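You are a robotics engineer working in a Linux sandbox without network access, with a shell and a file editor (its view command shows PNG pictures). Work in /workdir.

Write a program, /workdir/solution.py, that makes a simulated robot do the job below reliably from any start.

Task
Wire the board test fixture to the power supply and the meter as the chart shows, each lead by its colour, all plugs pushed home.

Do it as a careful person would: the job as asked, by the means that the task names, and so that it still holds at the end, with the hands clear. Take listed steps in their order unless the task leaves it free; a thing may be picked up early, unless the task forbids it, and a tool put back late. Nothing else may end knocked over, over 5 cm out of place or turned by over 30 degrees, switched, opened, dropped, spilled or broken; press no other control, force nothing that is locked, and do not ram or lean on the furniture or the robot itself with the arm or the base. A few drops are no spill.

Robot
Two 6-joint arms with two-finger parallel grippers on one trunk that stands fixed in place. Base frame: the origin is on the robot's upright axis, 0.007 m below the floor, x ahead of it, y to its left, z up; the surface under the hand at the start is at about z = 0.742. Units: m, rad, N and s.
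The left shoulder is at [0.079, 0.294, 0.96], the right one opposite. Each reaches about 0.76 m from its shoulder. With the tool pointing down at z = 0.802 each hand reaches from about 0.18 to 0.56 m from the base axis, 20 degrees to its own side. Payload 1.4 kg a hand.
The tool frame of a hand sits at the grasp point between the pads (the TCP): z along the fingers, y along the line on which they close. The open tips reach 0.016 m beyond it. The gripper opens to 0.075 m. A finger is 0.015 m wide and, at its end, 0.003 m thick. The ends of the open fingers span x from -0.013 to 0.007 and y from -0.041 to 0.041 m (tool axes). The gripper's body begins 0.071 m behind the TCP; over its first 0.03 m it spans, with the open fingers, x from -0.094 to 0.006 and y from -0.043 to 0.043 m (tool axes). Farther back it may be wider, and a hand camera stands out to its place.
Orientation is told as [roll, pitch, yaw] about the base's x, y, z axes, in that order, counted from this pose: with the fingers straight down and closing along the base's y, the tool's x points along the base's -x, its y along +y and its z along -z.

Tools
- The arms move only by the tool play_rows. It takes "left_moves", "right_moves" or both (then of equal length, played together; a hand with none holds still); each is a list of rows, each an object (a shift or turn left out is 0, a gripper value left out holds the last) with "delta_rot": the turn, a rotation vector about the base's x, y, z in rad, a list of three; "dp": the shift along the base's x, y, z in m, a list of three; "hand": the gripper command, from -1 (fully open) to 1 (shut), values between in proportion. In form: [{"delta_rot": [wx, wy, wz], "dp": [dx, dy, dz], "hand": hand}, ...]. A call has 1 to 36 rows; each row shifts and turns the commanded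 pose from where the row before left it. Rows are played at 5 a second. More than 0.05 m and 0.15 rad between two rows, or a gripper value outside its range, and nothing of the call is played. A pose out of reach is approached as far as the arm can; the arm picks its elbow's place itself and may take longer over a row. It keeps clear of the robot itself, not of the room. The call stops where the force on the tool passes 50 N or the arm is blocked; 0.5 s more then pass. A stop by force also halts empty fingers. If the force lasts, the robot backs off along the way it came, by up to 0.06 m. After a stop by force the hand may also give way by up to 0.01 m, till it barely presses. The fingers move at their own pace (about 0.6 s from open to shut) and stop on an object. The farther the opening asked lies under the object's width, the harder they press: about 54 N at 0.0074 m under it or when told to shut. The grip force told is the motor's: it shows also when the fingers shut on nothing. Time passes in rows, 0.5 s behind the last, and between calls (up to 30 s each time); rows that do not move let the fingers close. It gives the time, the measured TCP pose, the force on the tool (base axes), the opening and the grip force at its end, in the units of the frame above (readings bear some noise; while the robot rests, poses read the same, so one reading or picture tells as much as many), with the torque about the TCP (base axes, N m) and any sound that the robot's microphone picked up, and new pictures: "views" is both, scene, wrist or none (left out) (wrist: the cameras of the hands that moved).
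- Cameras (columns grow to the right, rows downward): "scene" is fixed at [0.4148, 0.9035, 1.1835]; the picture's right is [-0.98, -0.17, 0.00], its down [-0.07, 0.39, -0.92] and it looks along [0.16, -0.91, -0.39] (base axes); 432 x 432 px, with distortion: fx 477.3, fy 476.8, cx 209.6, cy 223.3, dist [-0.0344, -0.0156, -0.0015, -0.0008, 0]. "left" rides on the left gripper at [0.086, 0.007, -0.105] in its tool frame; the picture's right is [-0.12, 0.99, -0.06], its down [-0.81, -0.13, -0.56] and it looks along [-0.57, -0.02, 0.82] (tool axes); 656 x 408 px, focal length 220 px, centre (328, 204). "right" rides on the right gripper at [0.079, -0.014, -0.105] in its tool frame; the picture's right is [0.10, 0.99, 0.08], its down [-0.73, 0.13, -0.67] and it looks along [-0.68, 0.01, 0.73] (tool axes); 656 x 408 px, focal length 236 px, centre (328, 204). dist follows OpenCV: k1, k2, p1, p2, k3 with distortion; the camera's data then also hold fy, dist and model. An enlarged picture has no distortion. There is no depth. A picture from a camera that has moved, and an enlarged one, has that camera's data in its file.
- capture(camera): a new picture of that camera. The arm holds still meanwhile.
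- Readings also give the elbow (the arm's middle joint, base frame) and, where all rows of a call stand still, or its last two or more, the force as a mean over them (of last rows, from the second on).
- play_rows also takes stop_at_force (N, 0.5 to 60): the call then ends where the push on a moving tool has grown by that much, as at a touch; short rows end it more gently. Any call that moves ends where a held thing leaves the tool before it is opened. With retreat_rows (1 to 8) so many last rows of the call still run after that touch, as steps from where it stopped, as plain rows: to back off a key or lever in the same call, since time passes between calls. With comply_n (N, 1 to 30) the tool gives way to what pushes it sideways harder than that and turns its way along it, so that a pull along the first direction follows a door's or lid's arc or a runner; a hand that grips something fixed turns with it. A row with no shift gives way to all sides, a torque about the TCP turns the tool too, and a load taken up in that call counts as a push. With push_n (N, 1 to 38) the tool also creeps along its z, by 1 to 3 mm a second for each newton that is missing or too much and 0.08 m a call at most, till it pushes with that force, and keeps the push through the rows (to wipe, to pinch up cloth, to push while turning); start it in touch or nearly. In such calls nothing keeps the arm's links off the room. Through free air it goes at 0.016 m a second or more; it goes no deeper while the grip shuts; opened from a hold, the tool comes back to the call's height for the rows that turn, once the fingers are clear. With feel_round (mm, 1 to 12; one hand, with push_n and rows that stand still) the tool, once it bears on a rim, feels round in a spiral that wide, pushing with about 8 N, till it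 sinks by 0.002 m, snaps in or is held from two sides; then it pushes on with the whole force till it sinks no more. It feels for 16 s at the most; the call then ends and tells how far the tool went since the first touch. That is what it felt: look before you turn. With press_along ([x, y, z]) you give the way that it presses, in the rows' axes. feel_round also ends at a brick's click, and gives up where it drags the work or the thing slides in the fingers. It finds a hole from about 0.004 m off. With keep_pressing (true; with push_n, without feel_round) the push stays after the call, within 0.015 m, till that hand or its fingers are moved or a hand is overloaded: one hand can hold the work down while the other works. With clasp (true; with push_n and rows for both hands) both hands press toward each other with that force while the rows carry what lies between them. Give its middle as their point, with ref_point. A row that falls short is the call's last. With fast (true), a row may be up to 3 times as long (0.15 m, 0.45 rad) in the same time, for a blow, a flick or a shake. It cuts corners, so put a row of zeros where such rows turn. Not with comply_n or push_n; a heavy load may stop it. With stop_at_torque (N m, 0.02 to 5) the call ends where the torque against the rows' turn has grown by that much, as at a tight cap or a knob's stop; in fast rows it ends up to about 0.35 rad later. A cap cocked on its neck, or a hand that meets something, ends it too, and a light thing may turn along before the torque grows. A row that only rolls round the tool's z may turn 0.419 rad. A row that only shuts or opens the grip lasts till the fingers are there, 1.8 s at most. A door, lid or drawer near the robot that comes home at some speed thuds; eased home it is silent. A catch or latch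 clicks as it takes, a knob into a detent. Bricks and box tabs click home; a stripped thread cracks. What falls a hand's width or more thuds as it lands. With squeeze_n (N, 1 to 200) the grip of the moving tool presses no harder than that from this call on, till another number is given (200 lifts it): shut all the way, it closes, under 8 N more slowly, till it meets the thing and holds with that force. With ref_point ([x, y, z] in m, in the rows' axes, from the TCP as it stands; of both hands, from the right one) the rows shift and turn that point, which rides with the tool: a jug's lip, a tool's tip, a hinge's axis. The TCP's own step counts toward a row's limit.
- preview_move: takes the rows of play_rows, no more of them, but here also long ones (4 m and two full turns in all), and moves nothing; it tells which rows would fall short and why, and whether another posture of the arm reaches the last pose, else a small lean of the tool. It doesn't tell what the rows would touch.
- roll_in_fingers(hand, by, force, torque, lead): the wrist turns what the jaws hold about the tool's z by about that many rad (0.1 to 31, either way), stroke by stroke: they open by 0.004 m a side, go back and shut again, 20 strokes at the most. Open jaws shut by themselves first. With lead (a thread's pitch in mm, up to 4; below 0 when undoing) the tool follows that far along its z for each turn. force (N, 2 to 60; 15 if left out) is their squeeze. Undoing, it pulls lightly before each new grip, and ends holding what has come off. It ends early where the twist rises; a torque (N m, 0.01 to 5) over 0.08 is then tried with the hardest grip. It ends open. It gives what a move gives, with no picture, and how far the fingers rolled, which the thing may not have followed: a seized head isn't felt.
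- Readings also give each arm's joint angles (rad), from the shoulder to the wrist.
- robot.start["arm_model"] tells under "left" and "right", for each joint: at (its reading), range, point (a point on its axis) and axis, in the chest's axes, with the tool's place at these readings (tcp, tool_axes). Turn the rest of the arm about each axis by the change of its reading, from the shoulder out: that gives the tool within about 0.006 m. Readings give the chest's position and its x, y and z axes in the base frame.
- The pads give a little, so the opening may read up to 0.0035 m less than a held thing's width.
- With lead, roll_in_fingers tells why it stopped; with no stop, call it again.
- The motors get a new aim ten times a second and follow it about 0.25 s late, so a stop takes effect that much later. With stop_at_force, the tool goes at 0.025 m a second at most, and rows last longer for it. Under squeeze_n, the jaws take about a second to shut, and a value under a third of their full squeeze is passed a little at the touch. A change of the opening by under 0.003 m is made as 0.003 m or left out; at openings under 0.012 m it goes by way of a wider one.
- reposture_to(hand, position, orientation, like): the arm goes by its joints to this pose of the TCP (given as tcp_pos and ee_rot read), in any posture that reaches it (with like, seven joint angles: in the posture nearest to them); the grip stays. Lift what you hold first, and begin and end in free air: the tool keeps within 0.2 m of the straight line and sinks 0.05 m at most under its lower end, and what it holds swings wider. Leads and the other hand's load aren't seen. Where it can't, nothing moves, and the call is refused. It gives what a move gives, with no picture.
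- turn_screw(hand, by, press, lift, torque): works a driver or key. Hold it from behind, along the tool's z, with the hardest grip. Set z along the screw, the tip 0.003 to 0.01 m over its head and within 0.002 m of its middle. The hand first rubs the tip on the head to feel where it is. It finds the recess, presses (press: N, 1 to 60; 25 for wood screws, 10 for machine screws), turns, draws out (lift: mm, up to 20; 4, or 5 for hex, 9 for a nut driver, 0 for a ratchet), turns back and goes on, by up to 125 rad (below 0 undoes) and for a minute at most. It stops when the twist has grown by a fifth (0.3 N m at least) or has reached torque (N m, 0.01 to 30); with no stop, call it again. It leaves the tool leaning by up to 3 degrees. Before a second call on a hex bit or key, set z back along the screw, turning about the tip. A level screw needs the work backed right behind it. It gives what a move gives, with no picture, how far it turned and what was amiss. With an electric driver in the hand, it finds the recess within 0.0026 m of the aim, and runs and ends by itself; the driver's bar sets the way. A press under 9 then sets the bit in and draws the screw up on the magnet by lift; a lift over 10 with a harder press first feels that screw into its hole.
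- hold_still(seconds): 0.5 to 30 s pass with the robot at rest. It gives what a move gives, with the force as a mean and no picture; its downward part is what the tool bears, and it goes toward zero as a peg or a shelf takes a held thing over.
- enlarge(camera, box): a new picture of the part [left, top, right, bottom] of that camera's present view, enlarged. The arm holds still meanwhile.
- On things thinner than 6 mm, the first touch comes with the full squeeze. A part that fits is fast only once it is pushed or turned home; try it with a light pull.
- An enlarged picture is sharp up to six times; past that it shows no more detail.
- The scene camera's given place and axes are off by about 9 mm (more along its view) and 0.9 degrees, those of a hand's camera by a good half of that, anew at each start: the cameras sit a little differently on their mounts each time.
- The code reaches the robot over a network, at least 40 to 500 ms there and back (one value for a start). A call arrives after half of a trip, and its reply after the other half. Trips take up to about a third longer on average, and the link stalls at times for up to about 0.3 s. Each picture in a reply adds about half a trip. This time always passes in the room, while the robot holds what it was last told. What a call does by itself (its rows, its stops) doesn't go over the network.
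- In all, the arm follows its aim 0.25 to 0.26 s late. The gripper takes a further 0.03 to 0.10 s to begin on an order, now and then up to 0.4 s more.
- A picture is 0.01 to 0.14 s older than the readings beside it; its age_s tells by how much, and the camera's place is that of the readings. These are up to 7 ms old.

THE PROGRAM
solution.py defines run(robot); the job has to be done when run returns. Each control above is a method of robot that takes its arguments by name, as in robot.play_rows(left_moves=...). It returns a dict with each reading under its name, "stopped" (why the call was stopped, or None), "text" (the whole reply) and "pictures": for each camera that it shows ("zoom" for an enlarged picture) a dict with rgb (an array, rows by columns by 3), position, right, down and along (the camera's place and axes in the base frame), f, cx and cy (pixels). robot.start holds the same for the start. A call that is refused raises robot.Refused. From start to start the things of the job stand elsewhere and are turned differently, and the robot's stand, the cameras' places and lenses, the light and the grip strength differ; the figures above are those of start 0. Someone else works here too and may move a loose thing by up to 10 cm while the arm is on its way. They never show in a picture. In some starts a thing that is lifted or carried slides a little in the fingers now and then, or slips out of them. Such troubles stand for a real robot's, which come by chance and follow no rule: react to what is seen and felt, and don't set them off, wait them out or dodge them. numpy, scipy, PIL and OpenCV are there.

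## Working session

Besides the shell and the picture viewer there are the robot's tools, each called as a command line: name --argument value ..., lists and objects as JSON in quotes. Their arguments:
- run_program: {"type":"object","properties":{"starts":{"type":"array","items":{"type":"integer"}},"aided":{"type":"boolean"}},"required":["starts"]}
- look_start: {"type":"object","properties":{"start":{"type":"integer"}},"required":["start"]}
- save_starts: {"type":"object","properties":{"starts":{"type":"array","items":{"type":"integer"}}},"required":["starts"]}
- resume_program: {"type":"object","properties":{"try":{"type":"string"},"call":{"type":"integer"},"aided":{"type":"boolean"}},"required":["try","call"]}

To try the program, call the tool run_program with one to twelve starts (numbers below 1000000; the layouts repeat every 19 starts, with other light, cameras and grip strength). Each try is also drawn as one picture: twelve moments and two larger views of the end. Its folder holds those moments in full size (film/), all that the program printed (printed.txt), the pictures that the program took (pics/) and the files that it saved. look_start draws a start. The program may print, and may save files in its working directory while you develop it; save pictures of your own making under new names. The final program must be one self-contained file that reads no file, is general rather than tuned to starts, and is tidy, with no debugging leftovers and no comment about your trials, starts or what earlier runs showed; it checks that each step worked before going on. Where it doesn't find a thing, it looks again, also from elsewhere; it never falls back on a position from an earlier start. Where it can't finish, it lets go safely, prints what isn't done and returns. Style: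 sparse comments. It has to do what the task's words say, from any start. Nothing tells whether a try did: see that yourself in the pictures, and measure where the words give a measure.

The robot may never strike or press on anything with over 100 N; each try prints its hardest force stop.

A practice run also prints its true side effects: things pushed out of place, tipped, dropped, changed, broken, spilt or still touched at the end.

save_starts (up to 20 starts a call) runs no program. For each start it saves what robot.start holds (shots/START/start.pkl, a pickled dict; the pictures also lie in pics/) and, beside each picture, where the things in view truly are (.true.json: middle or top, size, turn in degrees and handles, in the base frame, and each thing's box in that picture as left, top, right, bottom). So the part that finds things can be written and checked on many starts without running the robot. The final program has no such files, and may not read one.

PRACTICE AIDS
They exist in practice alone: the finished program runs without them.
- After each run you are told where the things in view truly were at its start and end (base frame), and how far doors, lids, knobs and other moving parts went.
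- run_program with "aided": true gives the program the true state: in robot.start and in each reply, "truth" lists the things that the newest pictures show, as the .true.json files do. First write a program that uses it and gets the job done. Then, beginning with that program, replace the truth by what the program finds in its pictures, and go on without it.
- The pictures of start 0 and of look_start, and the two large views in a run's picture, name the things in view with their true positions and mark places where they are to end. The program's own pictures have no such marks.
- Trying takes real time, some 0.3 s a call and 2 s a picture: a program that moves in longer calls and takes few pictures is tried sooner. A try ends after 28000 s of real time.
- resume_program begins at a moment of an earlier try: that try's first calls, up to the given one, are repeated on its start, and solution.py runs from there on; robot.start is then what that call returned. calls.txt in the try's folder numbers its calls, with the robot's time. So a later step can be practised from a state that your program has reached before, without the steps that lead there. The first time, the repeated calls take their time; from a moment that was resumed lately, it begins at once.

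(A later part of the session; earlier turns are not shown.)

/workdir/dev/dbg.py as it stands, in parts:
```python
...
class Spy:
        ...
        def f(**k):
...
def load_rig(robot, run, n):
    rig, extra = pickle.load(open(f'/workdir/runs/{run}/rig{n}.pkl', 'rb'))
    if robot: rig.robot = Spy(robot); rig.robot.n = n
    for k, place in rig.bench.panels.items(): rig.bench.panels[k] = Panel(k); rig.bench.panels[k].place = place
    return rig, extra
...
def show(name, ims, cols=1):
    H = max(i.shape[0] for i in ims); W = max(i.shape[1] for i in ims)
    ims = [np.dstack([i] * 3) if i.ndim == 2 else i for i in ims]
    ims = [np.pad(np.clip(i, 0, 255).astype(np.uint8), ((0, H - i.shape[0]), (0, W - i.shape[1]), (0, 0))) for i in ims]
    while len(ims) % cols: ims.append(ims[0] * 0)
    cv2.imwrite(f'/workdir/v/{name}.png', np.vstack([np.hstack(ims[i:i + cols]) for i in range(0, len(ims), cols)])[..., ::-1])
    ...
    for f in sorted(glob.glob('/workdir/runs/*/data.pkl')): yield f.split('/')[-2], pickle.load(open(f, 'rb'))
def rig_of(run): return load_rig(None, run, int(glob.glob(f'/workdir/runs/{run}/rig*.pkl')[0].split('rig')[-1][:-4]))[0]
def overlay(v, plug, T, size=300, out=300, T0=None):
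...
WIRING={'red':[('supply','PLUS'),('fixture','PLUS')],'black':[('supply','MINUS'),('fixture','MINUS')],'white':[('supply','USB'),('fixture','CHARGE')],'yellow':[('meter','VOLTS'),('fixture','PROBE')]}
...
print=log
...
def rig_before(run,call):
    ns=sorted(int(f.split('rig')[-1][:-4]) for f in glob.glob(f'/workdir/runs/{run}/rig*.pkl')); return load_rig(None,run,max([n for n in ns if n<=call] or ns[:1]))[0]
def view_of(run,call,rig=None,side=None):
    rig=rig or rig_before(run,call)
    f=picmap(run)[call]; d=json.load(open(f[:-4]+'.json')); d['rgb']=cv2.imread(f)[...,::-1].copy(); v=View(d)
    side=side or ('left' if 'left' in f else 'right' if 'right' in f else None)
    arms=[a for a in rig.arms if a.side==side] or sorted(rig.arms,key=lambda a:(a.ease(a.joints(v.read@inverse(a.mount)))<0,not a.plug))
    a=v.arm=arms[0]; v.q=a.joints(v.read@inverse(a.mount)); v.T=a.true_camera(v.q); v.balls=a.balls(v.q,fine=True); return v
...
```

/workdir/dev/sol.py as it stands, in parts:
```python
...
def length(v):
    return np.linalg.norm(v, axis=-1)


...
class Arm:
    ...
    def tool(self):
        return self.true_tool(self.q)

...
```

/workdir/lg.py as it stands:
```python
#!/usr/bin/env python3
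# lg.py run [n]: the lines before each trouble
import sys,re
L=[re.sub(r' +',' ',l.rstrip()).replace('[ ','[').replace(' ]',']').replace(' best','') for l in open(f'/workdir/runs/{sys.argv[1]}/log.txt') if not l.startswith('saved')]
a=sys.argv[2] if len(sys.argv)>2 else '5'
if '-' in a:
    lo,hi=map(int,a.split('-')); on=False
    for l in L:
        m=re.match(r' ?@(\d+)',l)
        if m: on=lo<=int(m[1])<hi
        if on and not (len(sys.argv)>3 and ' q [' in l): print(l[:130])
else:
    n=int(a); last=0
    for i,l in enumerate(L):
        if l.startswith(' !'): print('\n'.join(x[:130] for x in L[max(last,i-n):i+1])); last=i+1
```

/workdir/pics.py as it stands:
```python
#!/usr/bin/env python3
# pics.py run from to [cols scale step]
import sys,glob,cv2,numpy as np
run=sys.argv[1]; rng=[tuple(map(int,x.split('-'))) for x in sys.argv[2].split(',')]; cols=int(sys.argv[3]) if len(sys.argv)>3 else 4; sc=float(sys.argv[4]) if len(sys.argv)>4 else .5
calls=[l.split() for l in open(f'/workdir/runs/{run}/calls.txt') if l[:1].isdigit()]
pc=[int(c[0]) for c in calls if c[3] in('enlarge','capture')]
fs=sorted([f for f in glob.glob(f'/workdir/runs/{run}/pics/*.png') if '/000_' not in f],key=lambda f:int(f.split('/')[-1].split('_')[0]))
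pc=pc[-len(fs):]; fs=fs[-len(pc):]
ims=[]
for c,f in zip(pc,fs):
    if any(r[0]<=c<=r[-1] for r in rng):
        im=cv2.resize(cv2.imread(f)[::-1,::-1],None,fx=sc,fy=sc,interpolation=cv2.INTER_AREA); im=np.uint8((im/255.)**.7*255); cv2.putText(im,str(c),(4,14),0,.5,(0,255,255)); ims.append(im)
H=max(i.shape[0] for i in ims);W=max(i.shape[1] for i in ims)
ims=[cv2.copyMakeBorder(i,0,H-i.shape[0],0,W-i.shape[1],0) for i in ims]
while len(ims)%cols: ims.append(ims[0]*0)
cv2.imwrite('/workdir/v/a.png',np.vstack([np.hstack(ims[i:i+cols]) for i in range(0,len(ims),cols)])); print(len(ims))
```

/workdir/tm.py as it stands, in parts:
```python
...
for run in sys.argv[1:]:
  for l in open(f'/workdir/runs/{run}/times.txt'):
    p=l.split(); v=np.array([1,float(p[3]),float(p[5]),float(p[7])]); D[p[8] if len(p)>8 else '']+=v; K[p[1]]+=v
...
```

run_program --starts '[48,50,51,52]'

```text
start 48: the program ran to its end; ended at 1923 s after 1022 calls; force stops 0; side effects: none; picture: runs/046_start48/film.png
truly, at the start (base frame, m): red test lead middle [0.334, 0.492, 0.726]; red plug middle [0.214, 0.409, 0.731], turned 126.0 degrees; red plug middle [0.215, 0.492, 0.731], turned 134.0 degrees; black test lead middle [0.442, 0.354, 0.728]; black plug middle [0.354, 0.314, 0.731], turned 80.0 degrees; black plug middle [0.284, 0.366, 0.731], turned 98.0 degrees; white test lead middle [0.431, -0.331, 0.728]; white plug middle [0.304, -0.31, 0.73], turned 77.0 degrees; white plug middle [0.315, -0.269, 0.729], turned 70.0 degrees; yellow test lead middle [0.424, -0.383, 0.729]; yellow plug middle [0.292, -0.4, 0.731], turned 87.0 degrees; yellow plug middle [0.294, -0.356, 0.731], turned 87.0 degrees; bench power supply middle [0.316, 0.198, 0.753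], turned -91.0 degrees; board test fixture middle [0.333, 0.011, 0.744], turned -95.0 degrees; bench meter middle [0.291, -0.16, 0.749], turned -86.0 degrees; wiring chart middle [0.644, -0.043, 0.855], turned -88.0 degrees
truly, at the end (base frame, m): red test lead middle [0.286, 0.18, 0.798]; red plug middle [0.269, 0.241, 0.789], turned -23.0 degrees; red plug middle [0.308, 0.076, 0.769], turned 150.0 degrees; black test lead middle [0.259, 0.096, 0.781]; black plug middle [0.268, 0.198, 0.789], turned -18.0 degrees; black plug middle [0.305, 0.035, 0.769], turned -51.0 degrees; white test lead middle [0.269, 0.082, 0.778]; white plug middle [0.267, 0.157, 0.791], turned -1.0 degrees; white plug middle [0.3, -0.007, 0.773], turned 177.0 degrees; yellow test lead middle [0.229, -0.07, 0.816]; yellow plug middle [0.297, -0.049, 0.769], turned -43.0 degrees; yellow plug middle [0.237, -0.094, 0.781], turned 121.0 degrees; bench power supply middle [0.316, 0.198, 0.753], turned -91.0 degrees; board test fixture middle [0.333, 0.011, 0.744], turned -95.0 degrees; bench meter middle [0.283, -0.125, 0.749], turned -99.0 degrees; wiring chart middle [0.646, -0.045, 0.855], turned -88.0 degrees
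@48 t121 w>fCHARGE
@135 t287 w>sUSB
  ! 242 white lead to supply USB: the plug did not go in
@242 t480 w>sUSB
@343 t670 b>sMINUS
@440 t846 b>fMINUS
@504 t968 r>sPLUS
@595 t1124 r>fPLUS
@683 t1288 y>mVOLTS
@752 t1414 y>fPROBE
  ! 805 yellow lead to fixture PROBE: could not find the plug
@805 t1536 y>fPROBE
  ! 864 yellow lead to fixture PROBE: could not find the plug
@864 t1638 y>fPROBE
@973 t1841 r>sPLUS
@1002 t1897 r>sPLUS
HOME 8 real 3223

start 50: the program ran to its end; ended at 1473 s after 739 calls; force stops 0; side effects: none; picture: runs/046_start50/film.png
truly, at the start (base frame, m): red test lead middle [0.375, 0.31, 0.728]; red plug middle [0.213, 0.273, 0.73], turned 85.0 degrees; red plug middle [0.286, 0.367, 0.73], turned 87.0 degrees; black test lead middle [0.623, 0.353, 0.728]; black plug middle [0.501, 0.275, 0.73], turned 101.0 degrees; black plug middle [0.494, 0.366, 0.73], turned 114.0 degrees; white test lead middle [0.495, -0.278, 0.727]; white plug middle [0.395, -0.374, 0.729], turned 125.0 degrees; white plug middle [0.364, -0.292, 0.729], turned 106.0 degrees; yellow test lead middle [0.616, -0.459, 0.728]; yellow plug middle [0.474, -0.454, 0.73], turned 91.0 degrees; yellow plug middle [0.514, -0.404, 0.73], turned 100.0 degrees; bench power supply middle [0.418, 0.197, 0.753], turned -89.0 degrees; board test fixture middle [0.4, -0.001, 0.744], turned -89.0 degrees; bench meter middle [0.386, -0.163, 0.749], turned -87.0 degrees; wiring chart middle [0.688, -0.026, 0.848], turned -105.0 degrees
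truly, at the end (base frame, m): red test lead middle [0.414, 0.15, 0.788]; red plug middle [0.369, 0.06, 0.768], turned -171.0 degrees; red plug middle [0.369, 0.238, 0.788], turned -14.0 degrees; black test lead middle [0.437, 0.113, 0.806]; black plug middle [0.37, 0.196, 0.788], turned 150.0 degrees; black plug middle [0.37, 0.019, 0.768], turned -6.0 degrees; white test lead middle [0.326, 0.078, 0.776]; white plug middle [0.371, 0.154, 0.791], turned -178.0 degrees; white plug middle [0.371, -0.023, 0.772], turned -1.0 degrees; yellow test lead middle [0.295, -0.113, 0.775]; yellow plug middle [0.335, -0.143, 0.78], turned 105.0 degrees; yellow plug middle [0.372, -0.065, 0.768], turned -169.0 degrees; bench power supply middle [0.418, 0.197, 0.753], turned -89.0 degrees; board test fixture middle [0.4, -0.001, 0.744], turned -89.0 degrees; bench meter middle [0.386, -0.163, 0.749], turned -87.0 degrees; wiring chart middle [0.688, -0.026, 0.848], turned -105.0 degrees
@48 t128 w>fCHARGE
@117 t282 w>sUSB
@180 t395 b>sMINUS
@259 t554 b>fMINUS
@344 t721 r>sPLUS
  ! 350 red lead to supply PLUS: no hand can get at the plug
@350 t731 r>sPLUS
@438 t901 r>fPLUS
@507 t1028 y>mVOLTS
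@583 t1182 y>fPROBE
@688 t1377 y>mVOLTS
@717 t1438 y>mVOLTS
HOME 8 real 2320

start 51: the program ran to its end; ended at 2036 s after 1006 calls; force stops 0; side effects: tr yellow lead is still touched; picture: runs/046_start51/film.png
truly, at the start (base frame, m): red test lead middle [0.405, 0.385, 0.729]; red plug middle [0.317, 0.367, 0.731], turned 52.0 degrees; red plug middle [0.255, 0.439, 0.731], turned 76.0 degrees; black test lead middle [0.386, 0.294, 0.73]; black plug middle [0.266, 0.25, 0.731], turned 100.0 degrees; black plug middle [0.248, 0.314, 0.731], turned 77.0 degrees; white test lead middle [0.363, -0.357, 0.729]; white plug middle [0.241, -0.362, 0.73], turned 57.0 degrees; white plug middle [0.242, -0.309, 0.73], turned 78.0 degrees; yellow test lead middle [0.51, -0.353, 0.729]; yellow plug middle [0.393, -0.433, 0.731], turned 121.0 degrees; yellow plug middle [0.38, -0.344, 0.732], turned 112.0 degrees; bench power supply middle [0.34, 0.161, 0.753], turned -90.0 degrees; bench meter middle [0.379, -0.195, 0.749], turned -83.0 degrees; board test fixture middle [0.338, -0.025, 0.744], turned -86.0 degrees; wiring chart middle [0.565, -0.003, 0.863], turned -86.0 degrees
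truly, at the end (base frame, m): red test lead middle [0.298, 0.146, 0.802]; red plug middle [0.295, 0.201, 0.786], turned -9.0 degrees; red plug middle [0.306, 0.032, 0.768], turned 116.0 degrees; black test lead middle [0.314, 0.109, 0.795]; black plug middle [0.308, -0.008, 0.768], turned 23.0 degrees; white test lead middle [0.317, 0.09, 0.791]; white plug middle [0.295, 0.121, 0.789], turned 179.0 degrees; white plug middle [0.312, -0.047, 0.771], turned -174.0 degrees; yellow test lead middle [0.299, -0.274, 0.796]; yellow plug middle [0.331, -0.218, 0.779], turned -137.0 degrees; bench meter middle [0.383, -0.22, 0.749], turned -68.0 degrees; bench power supply middle [0.34, 0.161, 0.753], turned -90.0 degrees; board test fixture middle [0.338, -0.025, 0.744], turned -86.0 degrees; wiring chart middle [0.565, -0.003, 0.863], turned -86.0 degrees
@50 t140 w>fCHARGE
@170 t372 w>sUSB
  ! 182 white lead to supply USB: the fingers did not close on the plug
@182 t401 w>sUSB
@251 t529 b>sMINUS
@334 t689 b>fMINUS
  ! 346 black lead to fixture MINUS: the fingers did not close on the plug
@346 t715 b>fMINUS
  ! 363 black lead to fixture MINUS: the fingers did not close on the plug
@363 t756 b>fMINUS
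@431 t888 r>sPLUS
@529 t1074 r>fPLUS
@601 t1214 y>mVOLTS
@683 t1373 y>fPROBE
  ! 721 yellow lead to fixture PROBE: the fingers did not close on the plug
@721 t1457 y>fPROBE
  ! 800 yellow lead to fixture PROBE: the lead has caught on something
@800 t1635 y>fPROBE
  ! 884 yellow lead to fixture PROBE: the lead has caught on something
@884 t1813 y>fPROBE
  ! 933 yellow lead to fixture PROBE: the lead has caught on something
@949 t1916 y>fPROBE
  ! 1006 yellow lead to fixture PROBE: the lead has caught on something
HOME 7 real 3225

start 52: the program ran to its end; ended at 2300 s after 1221 calls; force stops 0; side effects: tr red lead is still touched; picture: runs/046_start52/film.png
truly, at the start (base frame, m): red test lead middle [0.608, 0.339, 0.745]; red plug middle [0.482, 0.375, 0.747], turned 65.0 degrees; red plug middle [0.5, 0.415, 0.747], turned 65.0 degrees; black test lead middle [0.594, 0.307, 0.747]; black plug middle [0.457, 0.284, 0.748], turned 60.0 degrees; black plug middle [0.51, 0.283, 0.748], turned 156.0 degrees; white test lead middle [0.529, -0.316, 0.744]; white plug middle [0.397, -0.28, 0.746], turned 45.0 degrees; white plug middle [0.461, -0.224, 0.746], turned 101.0 degrees; yellow test lead middle [0.638, -0.471, 0.746]; yellow plug middle [0.549, -0.419, 0.747], turned 26.0 degrees; yellow plug middle [0.507, -0.462, 0.748], turned 110.0 degrees; bench power supply middle [0.535, 0.189, 0.768], turned -92.0 degrees; board test fixture middle [0.529, 0.001, 0.76], turned -79.0 degrees; bench meter middle [0.583, -0.169, 0.765], turned -63.0 degrees
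truly, at the end (base frame, m): red test lead middle [0.512, 0.393, 0.744]; red plug middle [0.492, 0.23, 0.802], turned -14.0 degrees; black test lead middle [0.543, 0.126, 0.803]; black plug middle [0.49, 0.19, 0.801], turned -110.0 degrees; black plug middle [0.498, 0.014, 0.783], turned 34.0 degrees; white test lead middle [0.54, 0.081, 0.794]; white plug middle [0.489, 0.151, 0.804], turned 178.0 degrees; white plug middle [0.506, -0.024, 0.786], turned -167.0 degrees; yellow test lead middle [0.469, -0.152, 0.807]; yellow plug middle [0.513, -0.062, 0.783], turned -165.0 degrees; yellow plug middle [0.437, -0.171, 0.794], turned -180.0 degrees; bench power supply middle [0.535, 0.189, 0.768], turned -92.0 degrees; board test fixture middle [0.529, 0.001, 0.76], turned -79.0 degrees; bench meter middle [0.487, -0.185, 0.765], turned -81.0 degrees; wiring chart middle [0.821, -0.035, 0.871], turned -81.0 degrees
@51 t121 w>fCHARGE
@120 t257 w>sUSB
@266 t498 b>sMINUS
@352 t651 b>fMINUS
@468 t862 y>mVOLTS
@558 t1016 y>fPROBE
@651 t1182 r>sPLUS
@733 t1327 r>fPLUS
  ! 782 red lead to fixture PLUS: could not find the plug
@782 t1422 r>fPLUS
  ! 832 red lead to fixture PLUS: could not find the plug
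@832 t1512 r>fPLUS
  ! 887 red lead to fixture PLUS: could not find the plug
@887 t1617 r>fPLUS
  ! 942 red lead to fixture PLUS: could not find the plug
@962 t1761 y>mVOLTS
@990 t1816 y>mVOLTS
@992 t1818 r>fPLUS
  ! 1050 red lead to fixture PLUS: could not find the plug
@1050 t1948 r>fPLUS
  ! 1112 red lead to fixture PLUS: could not find the plug
@1112 t2087 r>fPLUS
  ! 1165 red lead to fixture PLUS: could not find the plug
@1165 t2189 r>fPLUS
  ! 1221 red lead to fixture PLUS: could not find the plug
HOME 7 real 3780
```

```bash
cd /workdir; ./lg.py 046_start51 601-890 x | grep -v -E "^ (socket|[0-9]+ \[)" | head -70; ./pics.py 046_start51 660-790 5 .39
```

```text
@601 t1214 y>mVOLTS
 grip 9.5
 @615 right rear a95 r-0 p[20.6 -0.4 10.9] w 0.0095 cover 14.1
 take 9.5
 @631 left front a-106 r90 p[-2.3 0.5 9.7] w 0.0094 cover 9.7
 take 9.6
 @648 right rear a15 r-90 p[5.3 0.4 30.3] w 0.0095 cover 13.6
 hover [-0.2 0.3 -1.7] [0.0002 -0.0008 -0.0017]
 # 680 ['heard: snap']
@683 t1373 y>fPROBE
 grip 0.0
 ! 721 yellow lead to fixture PROBE: the fingers did not close on the plug
@721 t1457 y>fPROBE
 cord 1.7 right [0.1922 -0.2491 0.7438] [0.153 -0.1943 0.7269]
 hindered [-25.3 14. 6.6 50.3 107.7 7.6]
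 ! 800 yellow lead to fixture PROBE: the lead has caught on something
@800 t1635 y>fPROBE
 cord 0.9 right [0.2005 -0.2727 0.7438] [0.155 -0.2186 0.7269]
 hindered [-20.6 8.8 -0.9 32.9 73.8 1.]
 ! 884 yellow lead to fixture PROBE: the lead has caught on something
@884 t1813 y>fPROBE
 cord 1.2 right [0.2028 -0.2693 0.7438] [0.155 -0.2186 0.7269]
 hindered [-24.2 9.9 -6.5 45.8 86.9 19.]
 ! 933 yellow lead to fixture PROBE: the lead has caught on something
65
```

View /workdir/v/a.png

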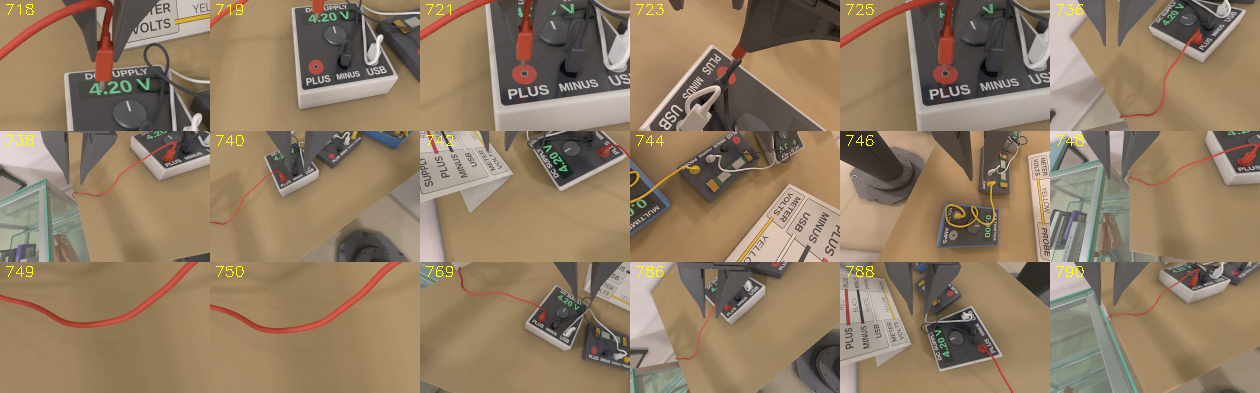

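```bash
cd /workdir; ./lg.py 046_start52 468-840 x | grep -v -E "^ (socket|[0-9]+ \[|take|grip|hover)" | head -50; grep -E "cord|hindered|snag" runs/046_start48/log.txt | tail -8;  ./pics.py 046_start52 715-750,768-790 6 .32
```

```text
@468 t862 y>mVOLTS
 @484 right rear a86 r-2 p[22.1 -0.1 18.7] w 0.0092 cover 16.2
 @503 left front a133 r-90 p[1.9 0.7 9.8] w 0.0092 cover 9.5
 @518 right rear a14 r-90 p[4.2 -0.2 30.3] w 0.0094 cover 13.4
 # 555 ['heard: snap']
@558 t1016 y>fPROBE
 hindered [4.6 1.5 -11.1 7.1 14. -10.5]
 @580 right rear a-75 r-180 p[-24. 0.4 18.6] w 0.0092 cover 14.1
 @596 left front a-128 r-90 p[-1.5 0. 10.2] w 0.0092 cover 9.5
 @610 right rear a15 r89 p[5.9 0.3 31.3] w 0.0094 cover 14.7
 hindered [-10.5 -0.6 -11.9 -4.9 54.1 8.5]
 snag 0.0
 hindered [-6.7 1.3 -24.4 -18.9 80.3 -4.5]
 @621 right rear a15 r89 p[5.9 0.3 31.3] w 0.0092 cover 14.7
 # 648 ['heard: snap']
@651 t1182 r>sPLUS
 @665 left rear a93 r1 p[20.6 -0.7 11.3] w 0.0092 cover 14.2
 @681 right front a-107 r-90 p[-2.8 -0.5 9.2] w 0.0092 cover 10.4
 @701 left rear a15 r91 p[5.5 0.2 31.3] w 0.0094 cover 14.7
 # 730 ['heard: snap']
@733 t1327 r>fPLUS
 cord 0.0 left [0.5391 0.3014 0.7562] [0.3163 0.2541 0.7401]
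 ! 782 red lead to fixture PLUS: could not find the plug
@782 t1422 r>fPLUS
 cord 0.0 left [0.5141 0.3846 0.7562] [0.3163 0.2541 0.7401]
 ! 832 red lead to fixture PLUS: could not find the plug
@832 t1512 r>fPLUS
 cord 0.0 left [0.5328 0.3025 0.7563] [0.3163 0.2541 0.7401]
 ! 887 red lead to fixture PLUS: could not find the plug
    hindered [-0.1 -1.4 -4.  -8.7  4.5  1.3]
    hindered [ -0.9  -1.9  -6.9 -11.3   5.5   3.9]
    hindered [-2.6 -0.6 -8.  -9.3  6.5  4.6]
    hindered [ -2.3   0.4  -9.4 -17.6  11.1   4.6]
    hindered [ -2.7   1.6  -3.1 -10.4  11.6  -1.7]
    hindered [  4.4  -6.1  -3.7 -31.  -10.8  -8.1]
    cord 0.0 right [ 0.2327 -0.0281  0.7427] [ 0.1318 -0.0843  0.7258]
    cord 0.0 right [ 0.4236 -0.05    0.7419] [ 0.1318 -0.0843  0.7258]
18
```

View /workdir/v/a.png

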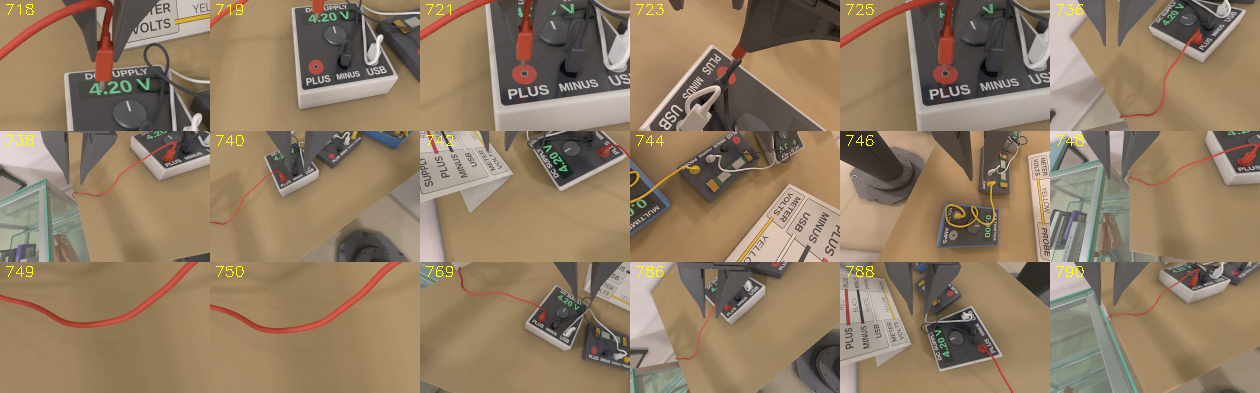

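View /workdir/runs/046_start52/film.png

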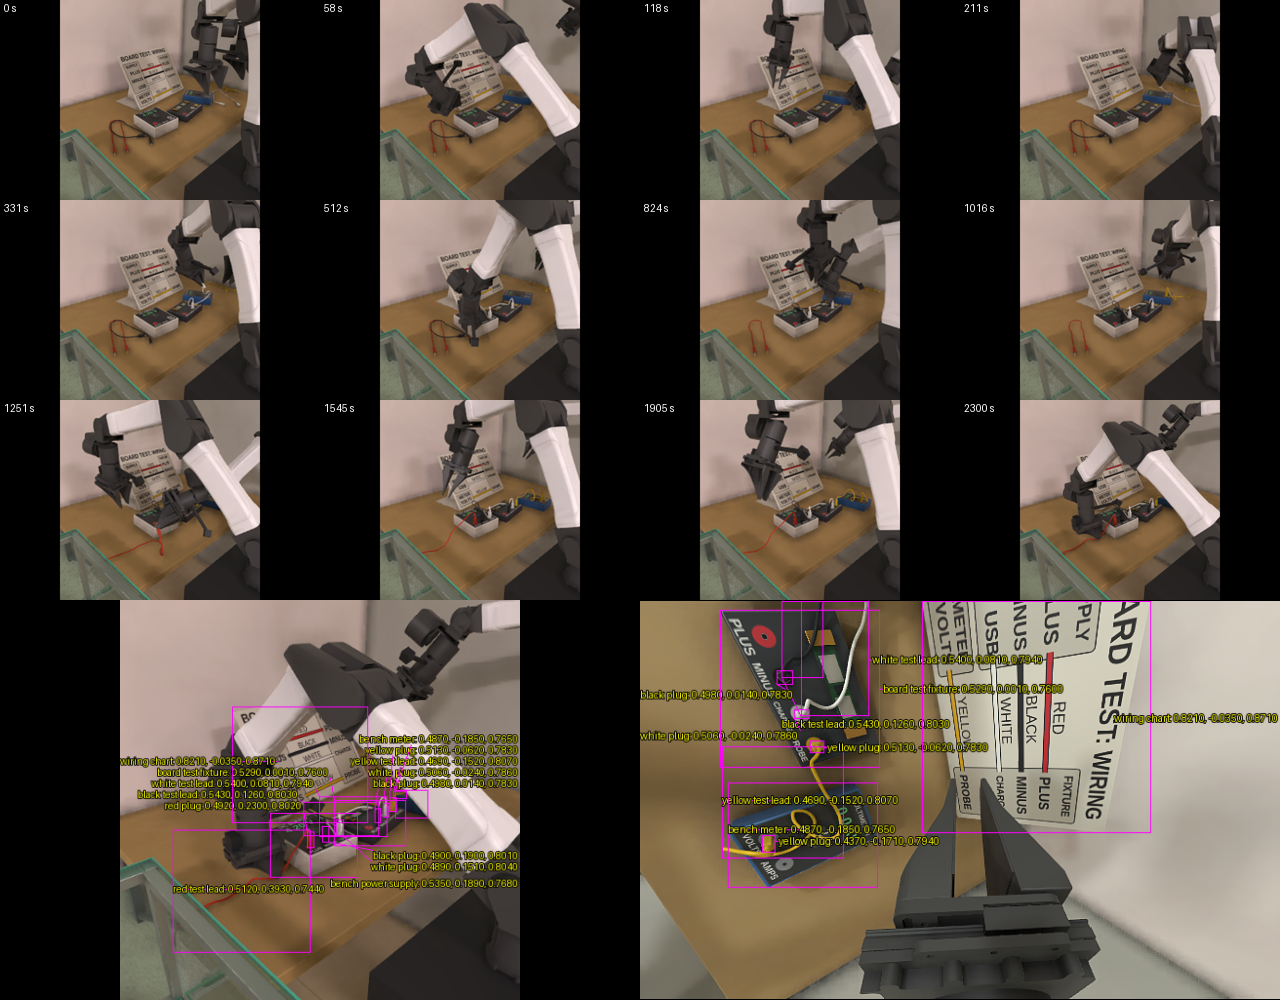

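```bash
cd /workdir; ./pics.py 046_start52 540-640 6 .32; cp v/a.png v/b.png; ./pics.py 046_start48 752-775,864-900 7 .28
```

```text
24
35
```

View /workdir/v/b.png

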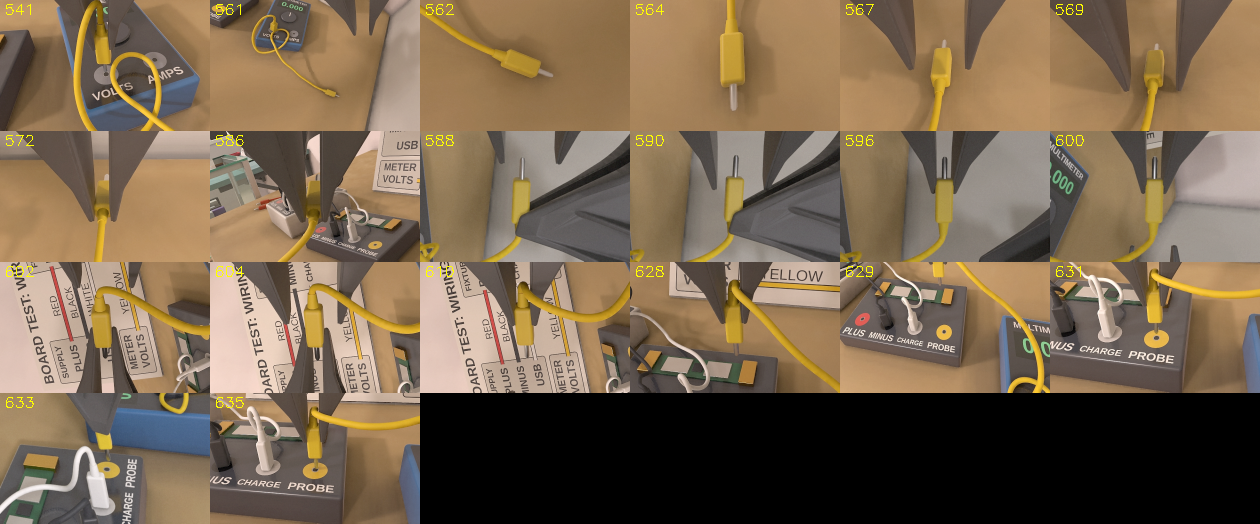

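View /workdir/v/a.png

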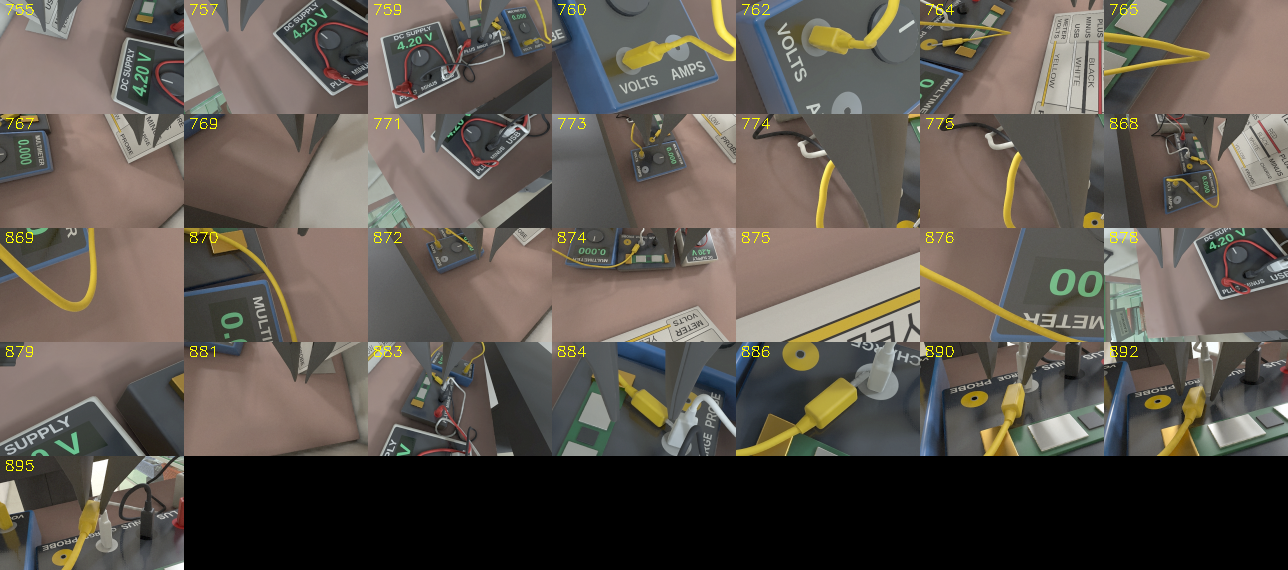

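```bash
cd /workdir; ./lg.py 046_start48 135-343 x | grep -v -E "^ (socket|take|grip|hover)" | cut -c1-90| head -60; cd dev; cat > /tmp/a.py <<'E'
from dbg import *
for n in (683,700,720,752):
    rig=rig_before('046_start48',n); print(n,[(p.colour[0],p.T[:3,3].round(2).tolist(),p.seen) for p in rig.bench.plugs[6:]],[a.tool[:3,3] for a in rig.arms])
E
python3 - < /tmp/a.py; cd ..; ./pics.py 046_start48 135-242,683-700 7 .28
```

```text
@135 t287 w>sUSB
 @163 right front a-108 r-88 p[-2.1 -0.6 9.3] w 0.008 cover 9.7
 @179 right front a-110 r-88 p[-2.7 -0.5 8.4] w 0.008 cover 10.7
 @192 left rear a7 r-90 p[1.6 -0.1 30.2] w 0.008 cover 13.5
 hindered [2.1 -13.7 2.1 -58.1 -7.4 -22.8]
 snag 0.0
 hindered [-0.8 4.3 -6.2 27.4 -3.3 2.9]
 hindered [1.4 3.1 -4.4 21.2 -3.6 4.2]
 hindered [9.7 -0.3 -12.5 29.8 -23.1 25.7]
 @204 left rear a7 r-90 p[1.6 -0.1 30.2] w 0.008 cover 13.5
 hindered [-0.9 -6.8 -0.5 -27.8 -4. -15.8]
 snag 0.0
 @209 left rear a7 r-90 p[1.6 -0.1 30.2] w 0.008 cover 13.5
 hindered [4.5 -8.4 0.7 -29.9 -19.2 -10.6]
 snag 0.0
 hindered [0.9 4.8 -4.7 27.2 -7.7 4.1]
 @215 left rear a7 r-90 p[1.6 -0.1 30.2] w 0.008 cover 13.5
 hindered [-0.3 -11.7 0.6 -41.7 -3.4 -17.9]
 snag 0.0
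 hindered [2.2 6.9 -3.8 31.8 -5.8 0.5]
 hindered [1.5 6.2 -4. 31.4 -9.2 1.5]
 @225 left rear a7 r-90 p[1.6 -0.1 30.2] w 0.008 cover 13.5
 hindered [-0.3 -8.4 -0.1 -35.5 0.2 -11.2]
 snag 0.0
 hindered [0.3 8.1 -4.6 40.5 -5.1 3.5]
 @231 left rear a7 r-90 p[1.6 -0.1 30.2] w 0.008 cover 13.5
 hindered [-2.2 7. -1.7 36.3 -3.2 -5.8]
 hindered [-2. 6.2 0.1 33.2 2.4 -5.7]
 snag 0.0
 hindered [-1.3 6.8 -2.7 36.3 -3.7 -1.3]
 hindered [-0.1 8.5 -2. 34.8 -7.4 0.3]
 ! 242 white lead to supply USB: the plug did not go in
@242 t480 w>sUSB
 # 256 ['heard: thud']
 @283 left rear a111 r-0 p[21.9 0.5 6.4] w 0.0156 cover 14.3
 @304 right front a135 r90 p[1.7 0. 9.4] w 0.008 cover 9.4
 @317 left rear a6 r90 p[1.7 0.2 28.8] w 0.008 cover 12.2
 7 [0.6 -0.8 3.1] [-1. 0.1 5.6]
 12 [0.8 -0.7 4.3] [-0.4 -1.3 11.]
 17 [0.7 -1.1 6.7] [-0.2 -0.5 15.2]
 # 340 ['heard: snap']
 21 [1. -1.2 10.] [1.6 -0.1 18.9]
683 [('y', [0.29, -0.4, 0.73], False), ('y', [0.29, -0.4, 0.73], False)] [array([0.3145, 0.0771, 0.8731]), array([ 0.3249, -0.1267,  0.9359])]
700 [('y', [0.29, -0.4, 0.73], False), ('y', [0.29, -0.4, 0.73], False)] [array([0.3145, 0.0771, 0.8731]), array([ 0.3249, -0.1267,  0.9359])]
720 [('y', [0.45, 0.22, 0.73], True), ('y', [0.45, 0.22, 0.73], False)] [array([0.4421, 0.2239, 0.7894]), array([ 0.3826, -0.4294,  0.9092])]
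752 [('y', [0.24, -0.09, 0.77], True), ('y', [0.45, 0.22, 0.73], False)] [array([0.2894, 0.0579, 0.9584]), array([ 0.2448, -0.0941,  0.8861])]
28
```

View /workdir/v/a.png

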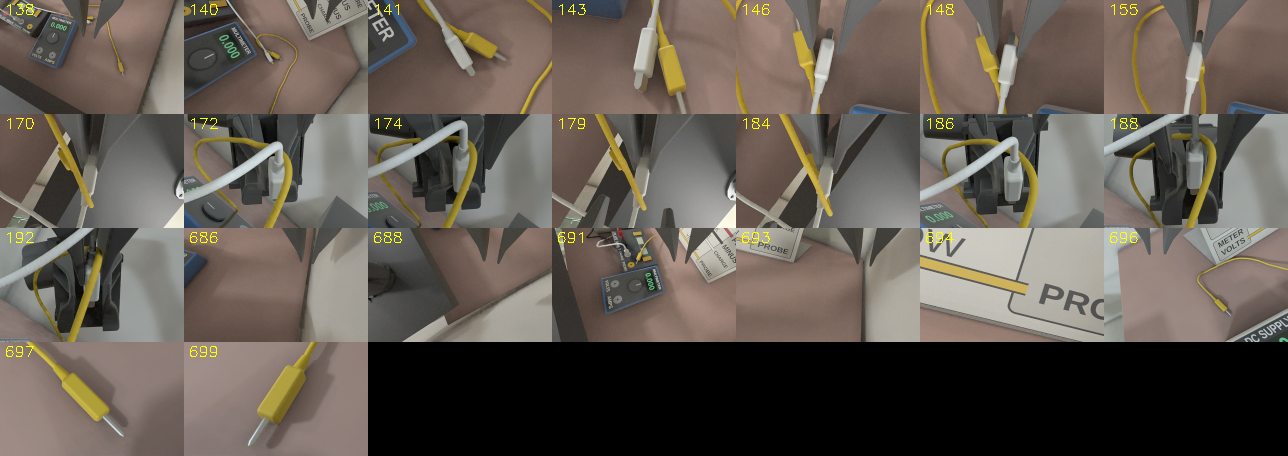

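```bash
cd /workdir/dev; cat > /tmp/a.py <<'E'
from dbg import *
import os
D={c:[] for c in WIRING}; ims=[]
for run in sorted(os.listdir('/workdir/runs')):
    if not ('030'<=run[:3]): continue
    fs=sorted(int(f.split('rig')[-1][:-4]) for f in glob.glob(f'/workdir/runs/{run}/rig*.pkl'))
    if len(fs)<8: continue
    for n in fs:
        rig=load_rig(None,run,n)[0]
        for a in rig.arms:
            if a.plug and a.plug.mate.standing and a.end=='rear' and a.hold[2,2]>.6: D[a.plug.colour].append(int(100*length((a.tool@a.hold-a.plug.mate.T)[:3,3])))
    calls=[int(l.split()[0]) for l in open(f'/workdir/runs/{run}/times.txt') if 'enlarge' in l and 'glimpse' in l]
    rig=load_rig(None,run,fs[0])[0]
    for c,side in zip(calls,('left','right')):
        v=view_of(run,c,rig,side); im=cv2.resize(v.rgb[::-1,::-1],None,fx=.4,fy=.4,interpolation=cv2.INTER_AREA); cv2.putText(im,run[-2:],(3,14),0,.5,(0,255,255)); ims.append(im)
for c in D: print(c,sorted(D[c]))
show('a',ims,6)
E
python3 - < /tmp/a.py
```

```text
red [15, 15, 17, 17, 17, 17, 17, 18, 18, 18, 19, 19, 19, 19, 19, 20, 30]
black [13, 14, 15, 15, 15, 17, 17, 18, 18, 18, 18, 19, 19]
white [15, 15, 15, 16, 17, 17, 17, 18, 18, 18, 18, 18, 18, 18, 19, 19, 19, 19, 20, 20, 28]
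yellow [12, 13, 13, 16, 17, 18, 18, 18, 18, 18, 19, 19, 20, 20]
```

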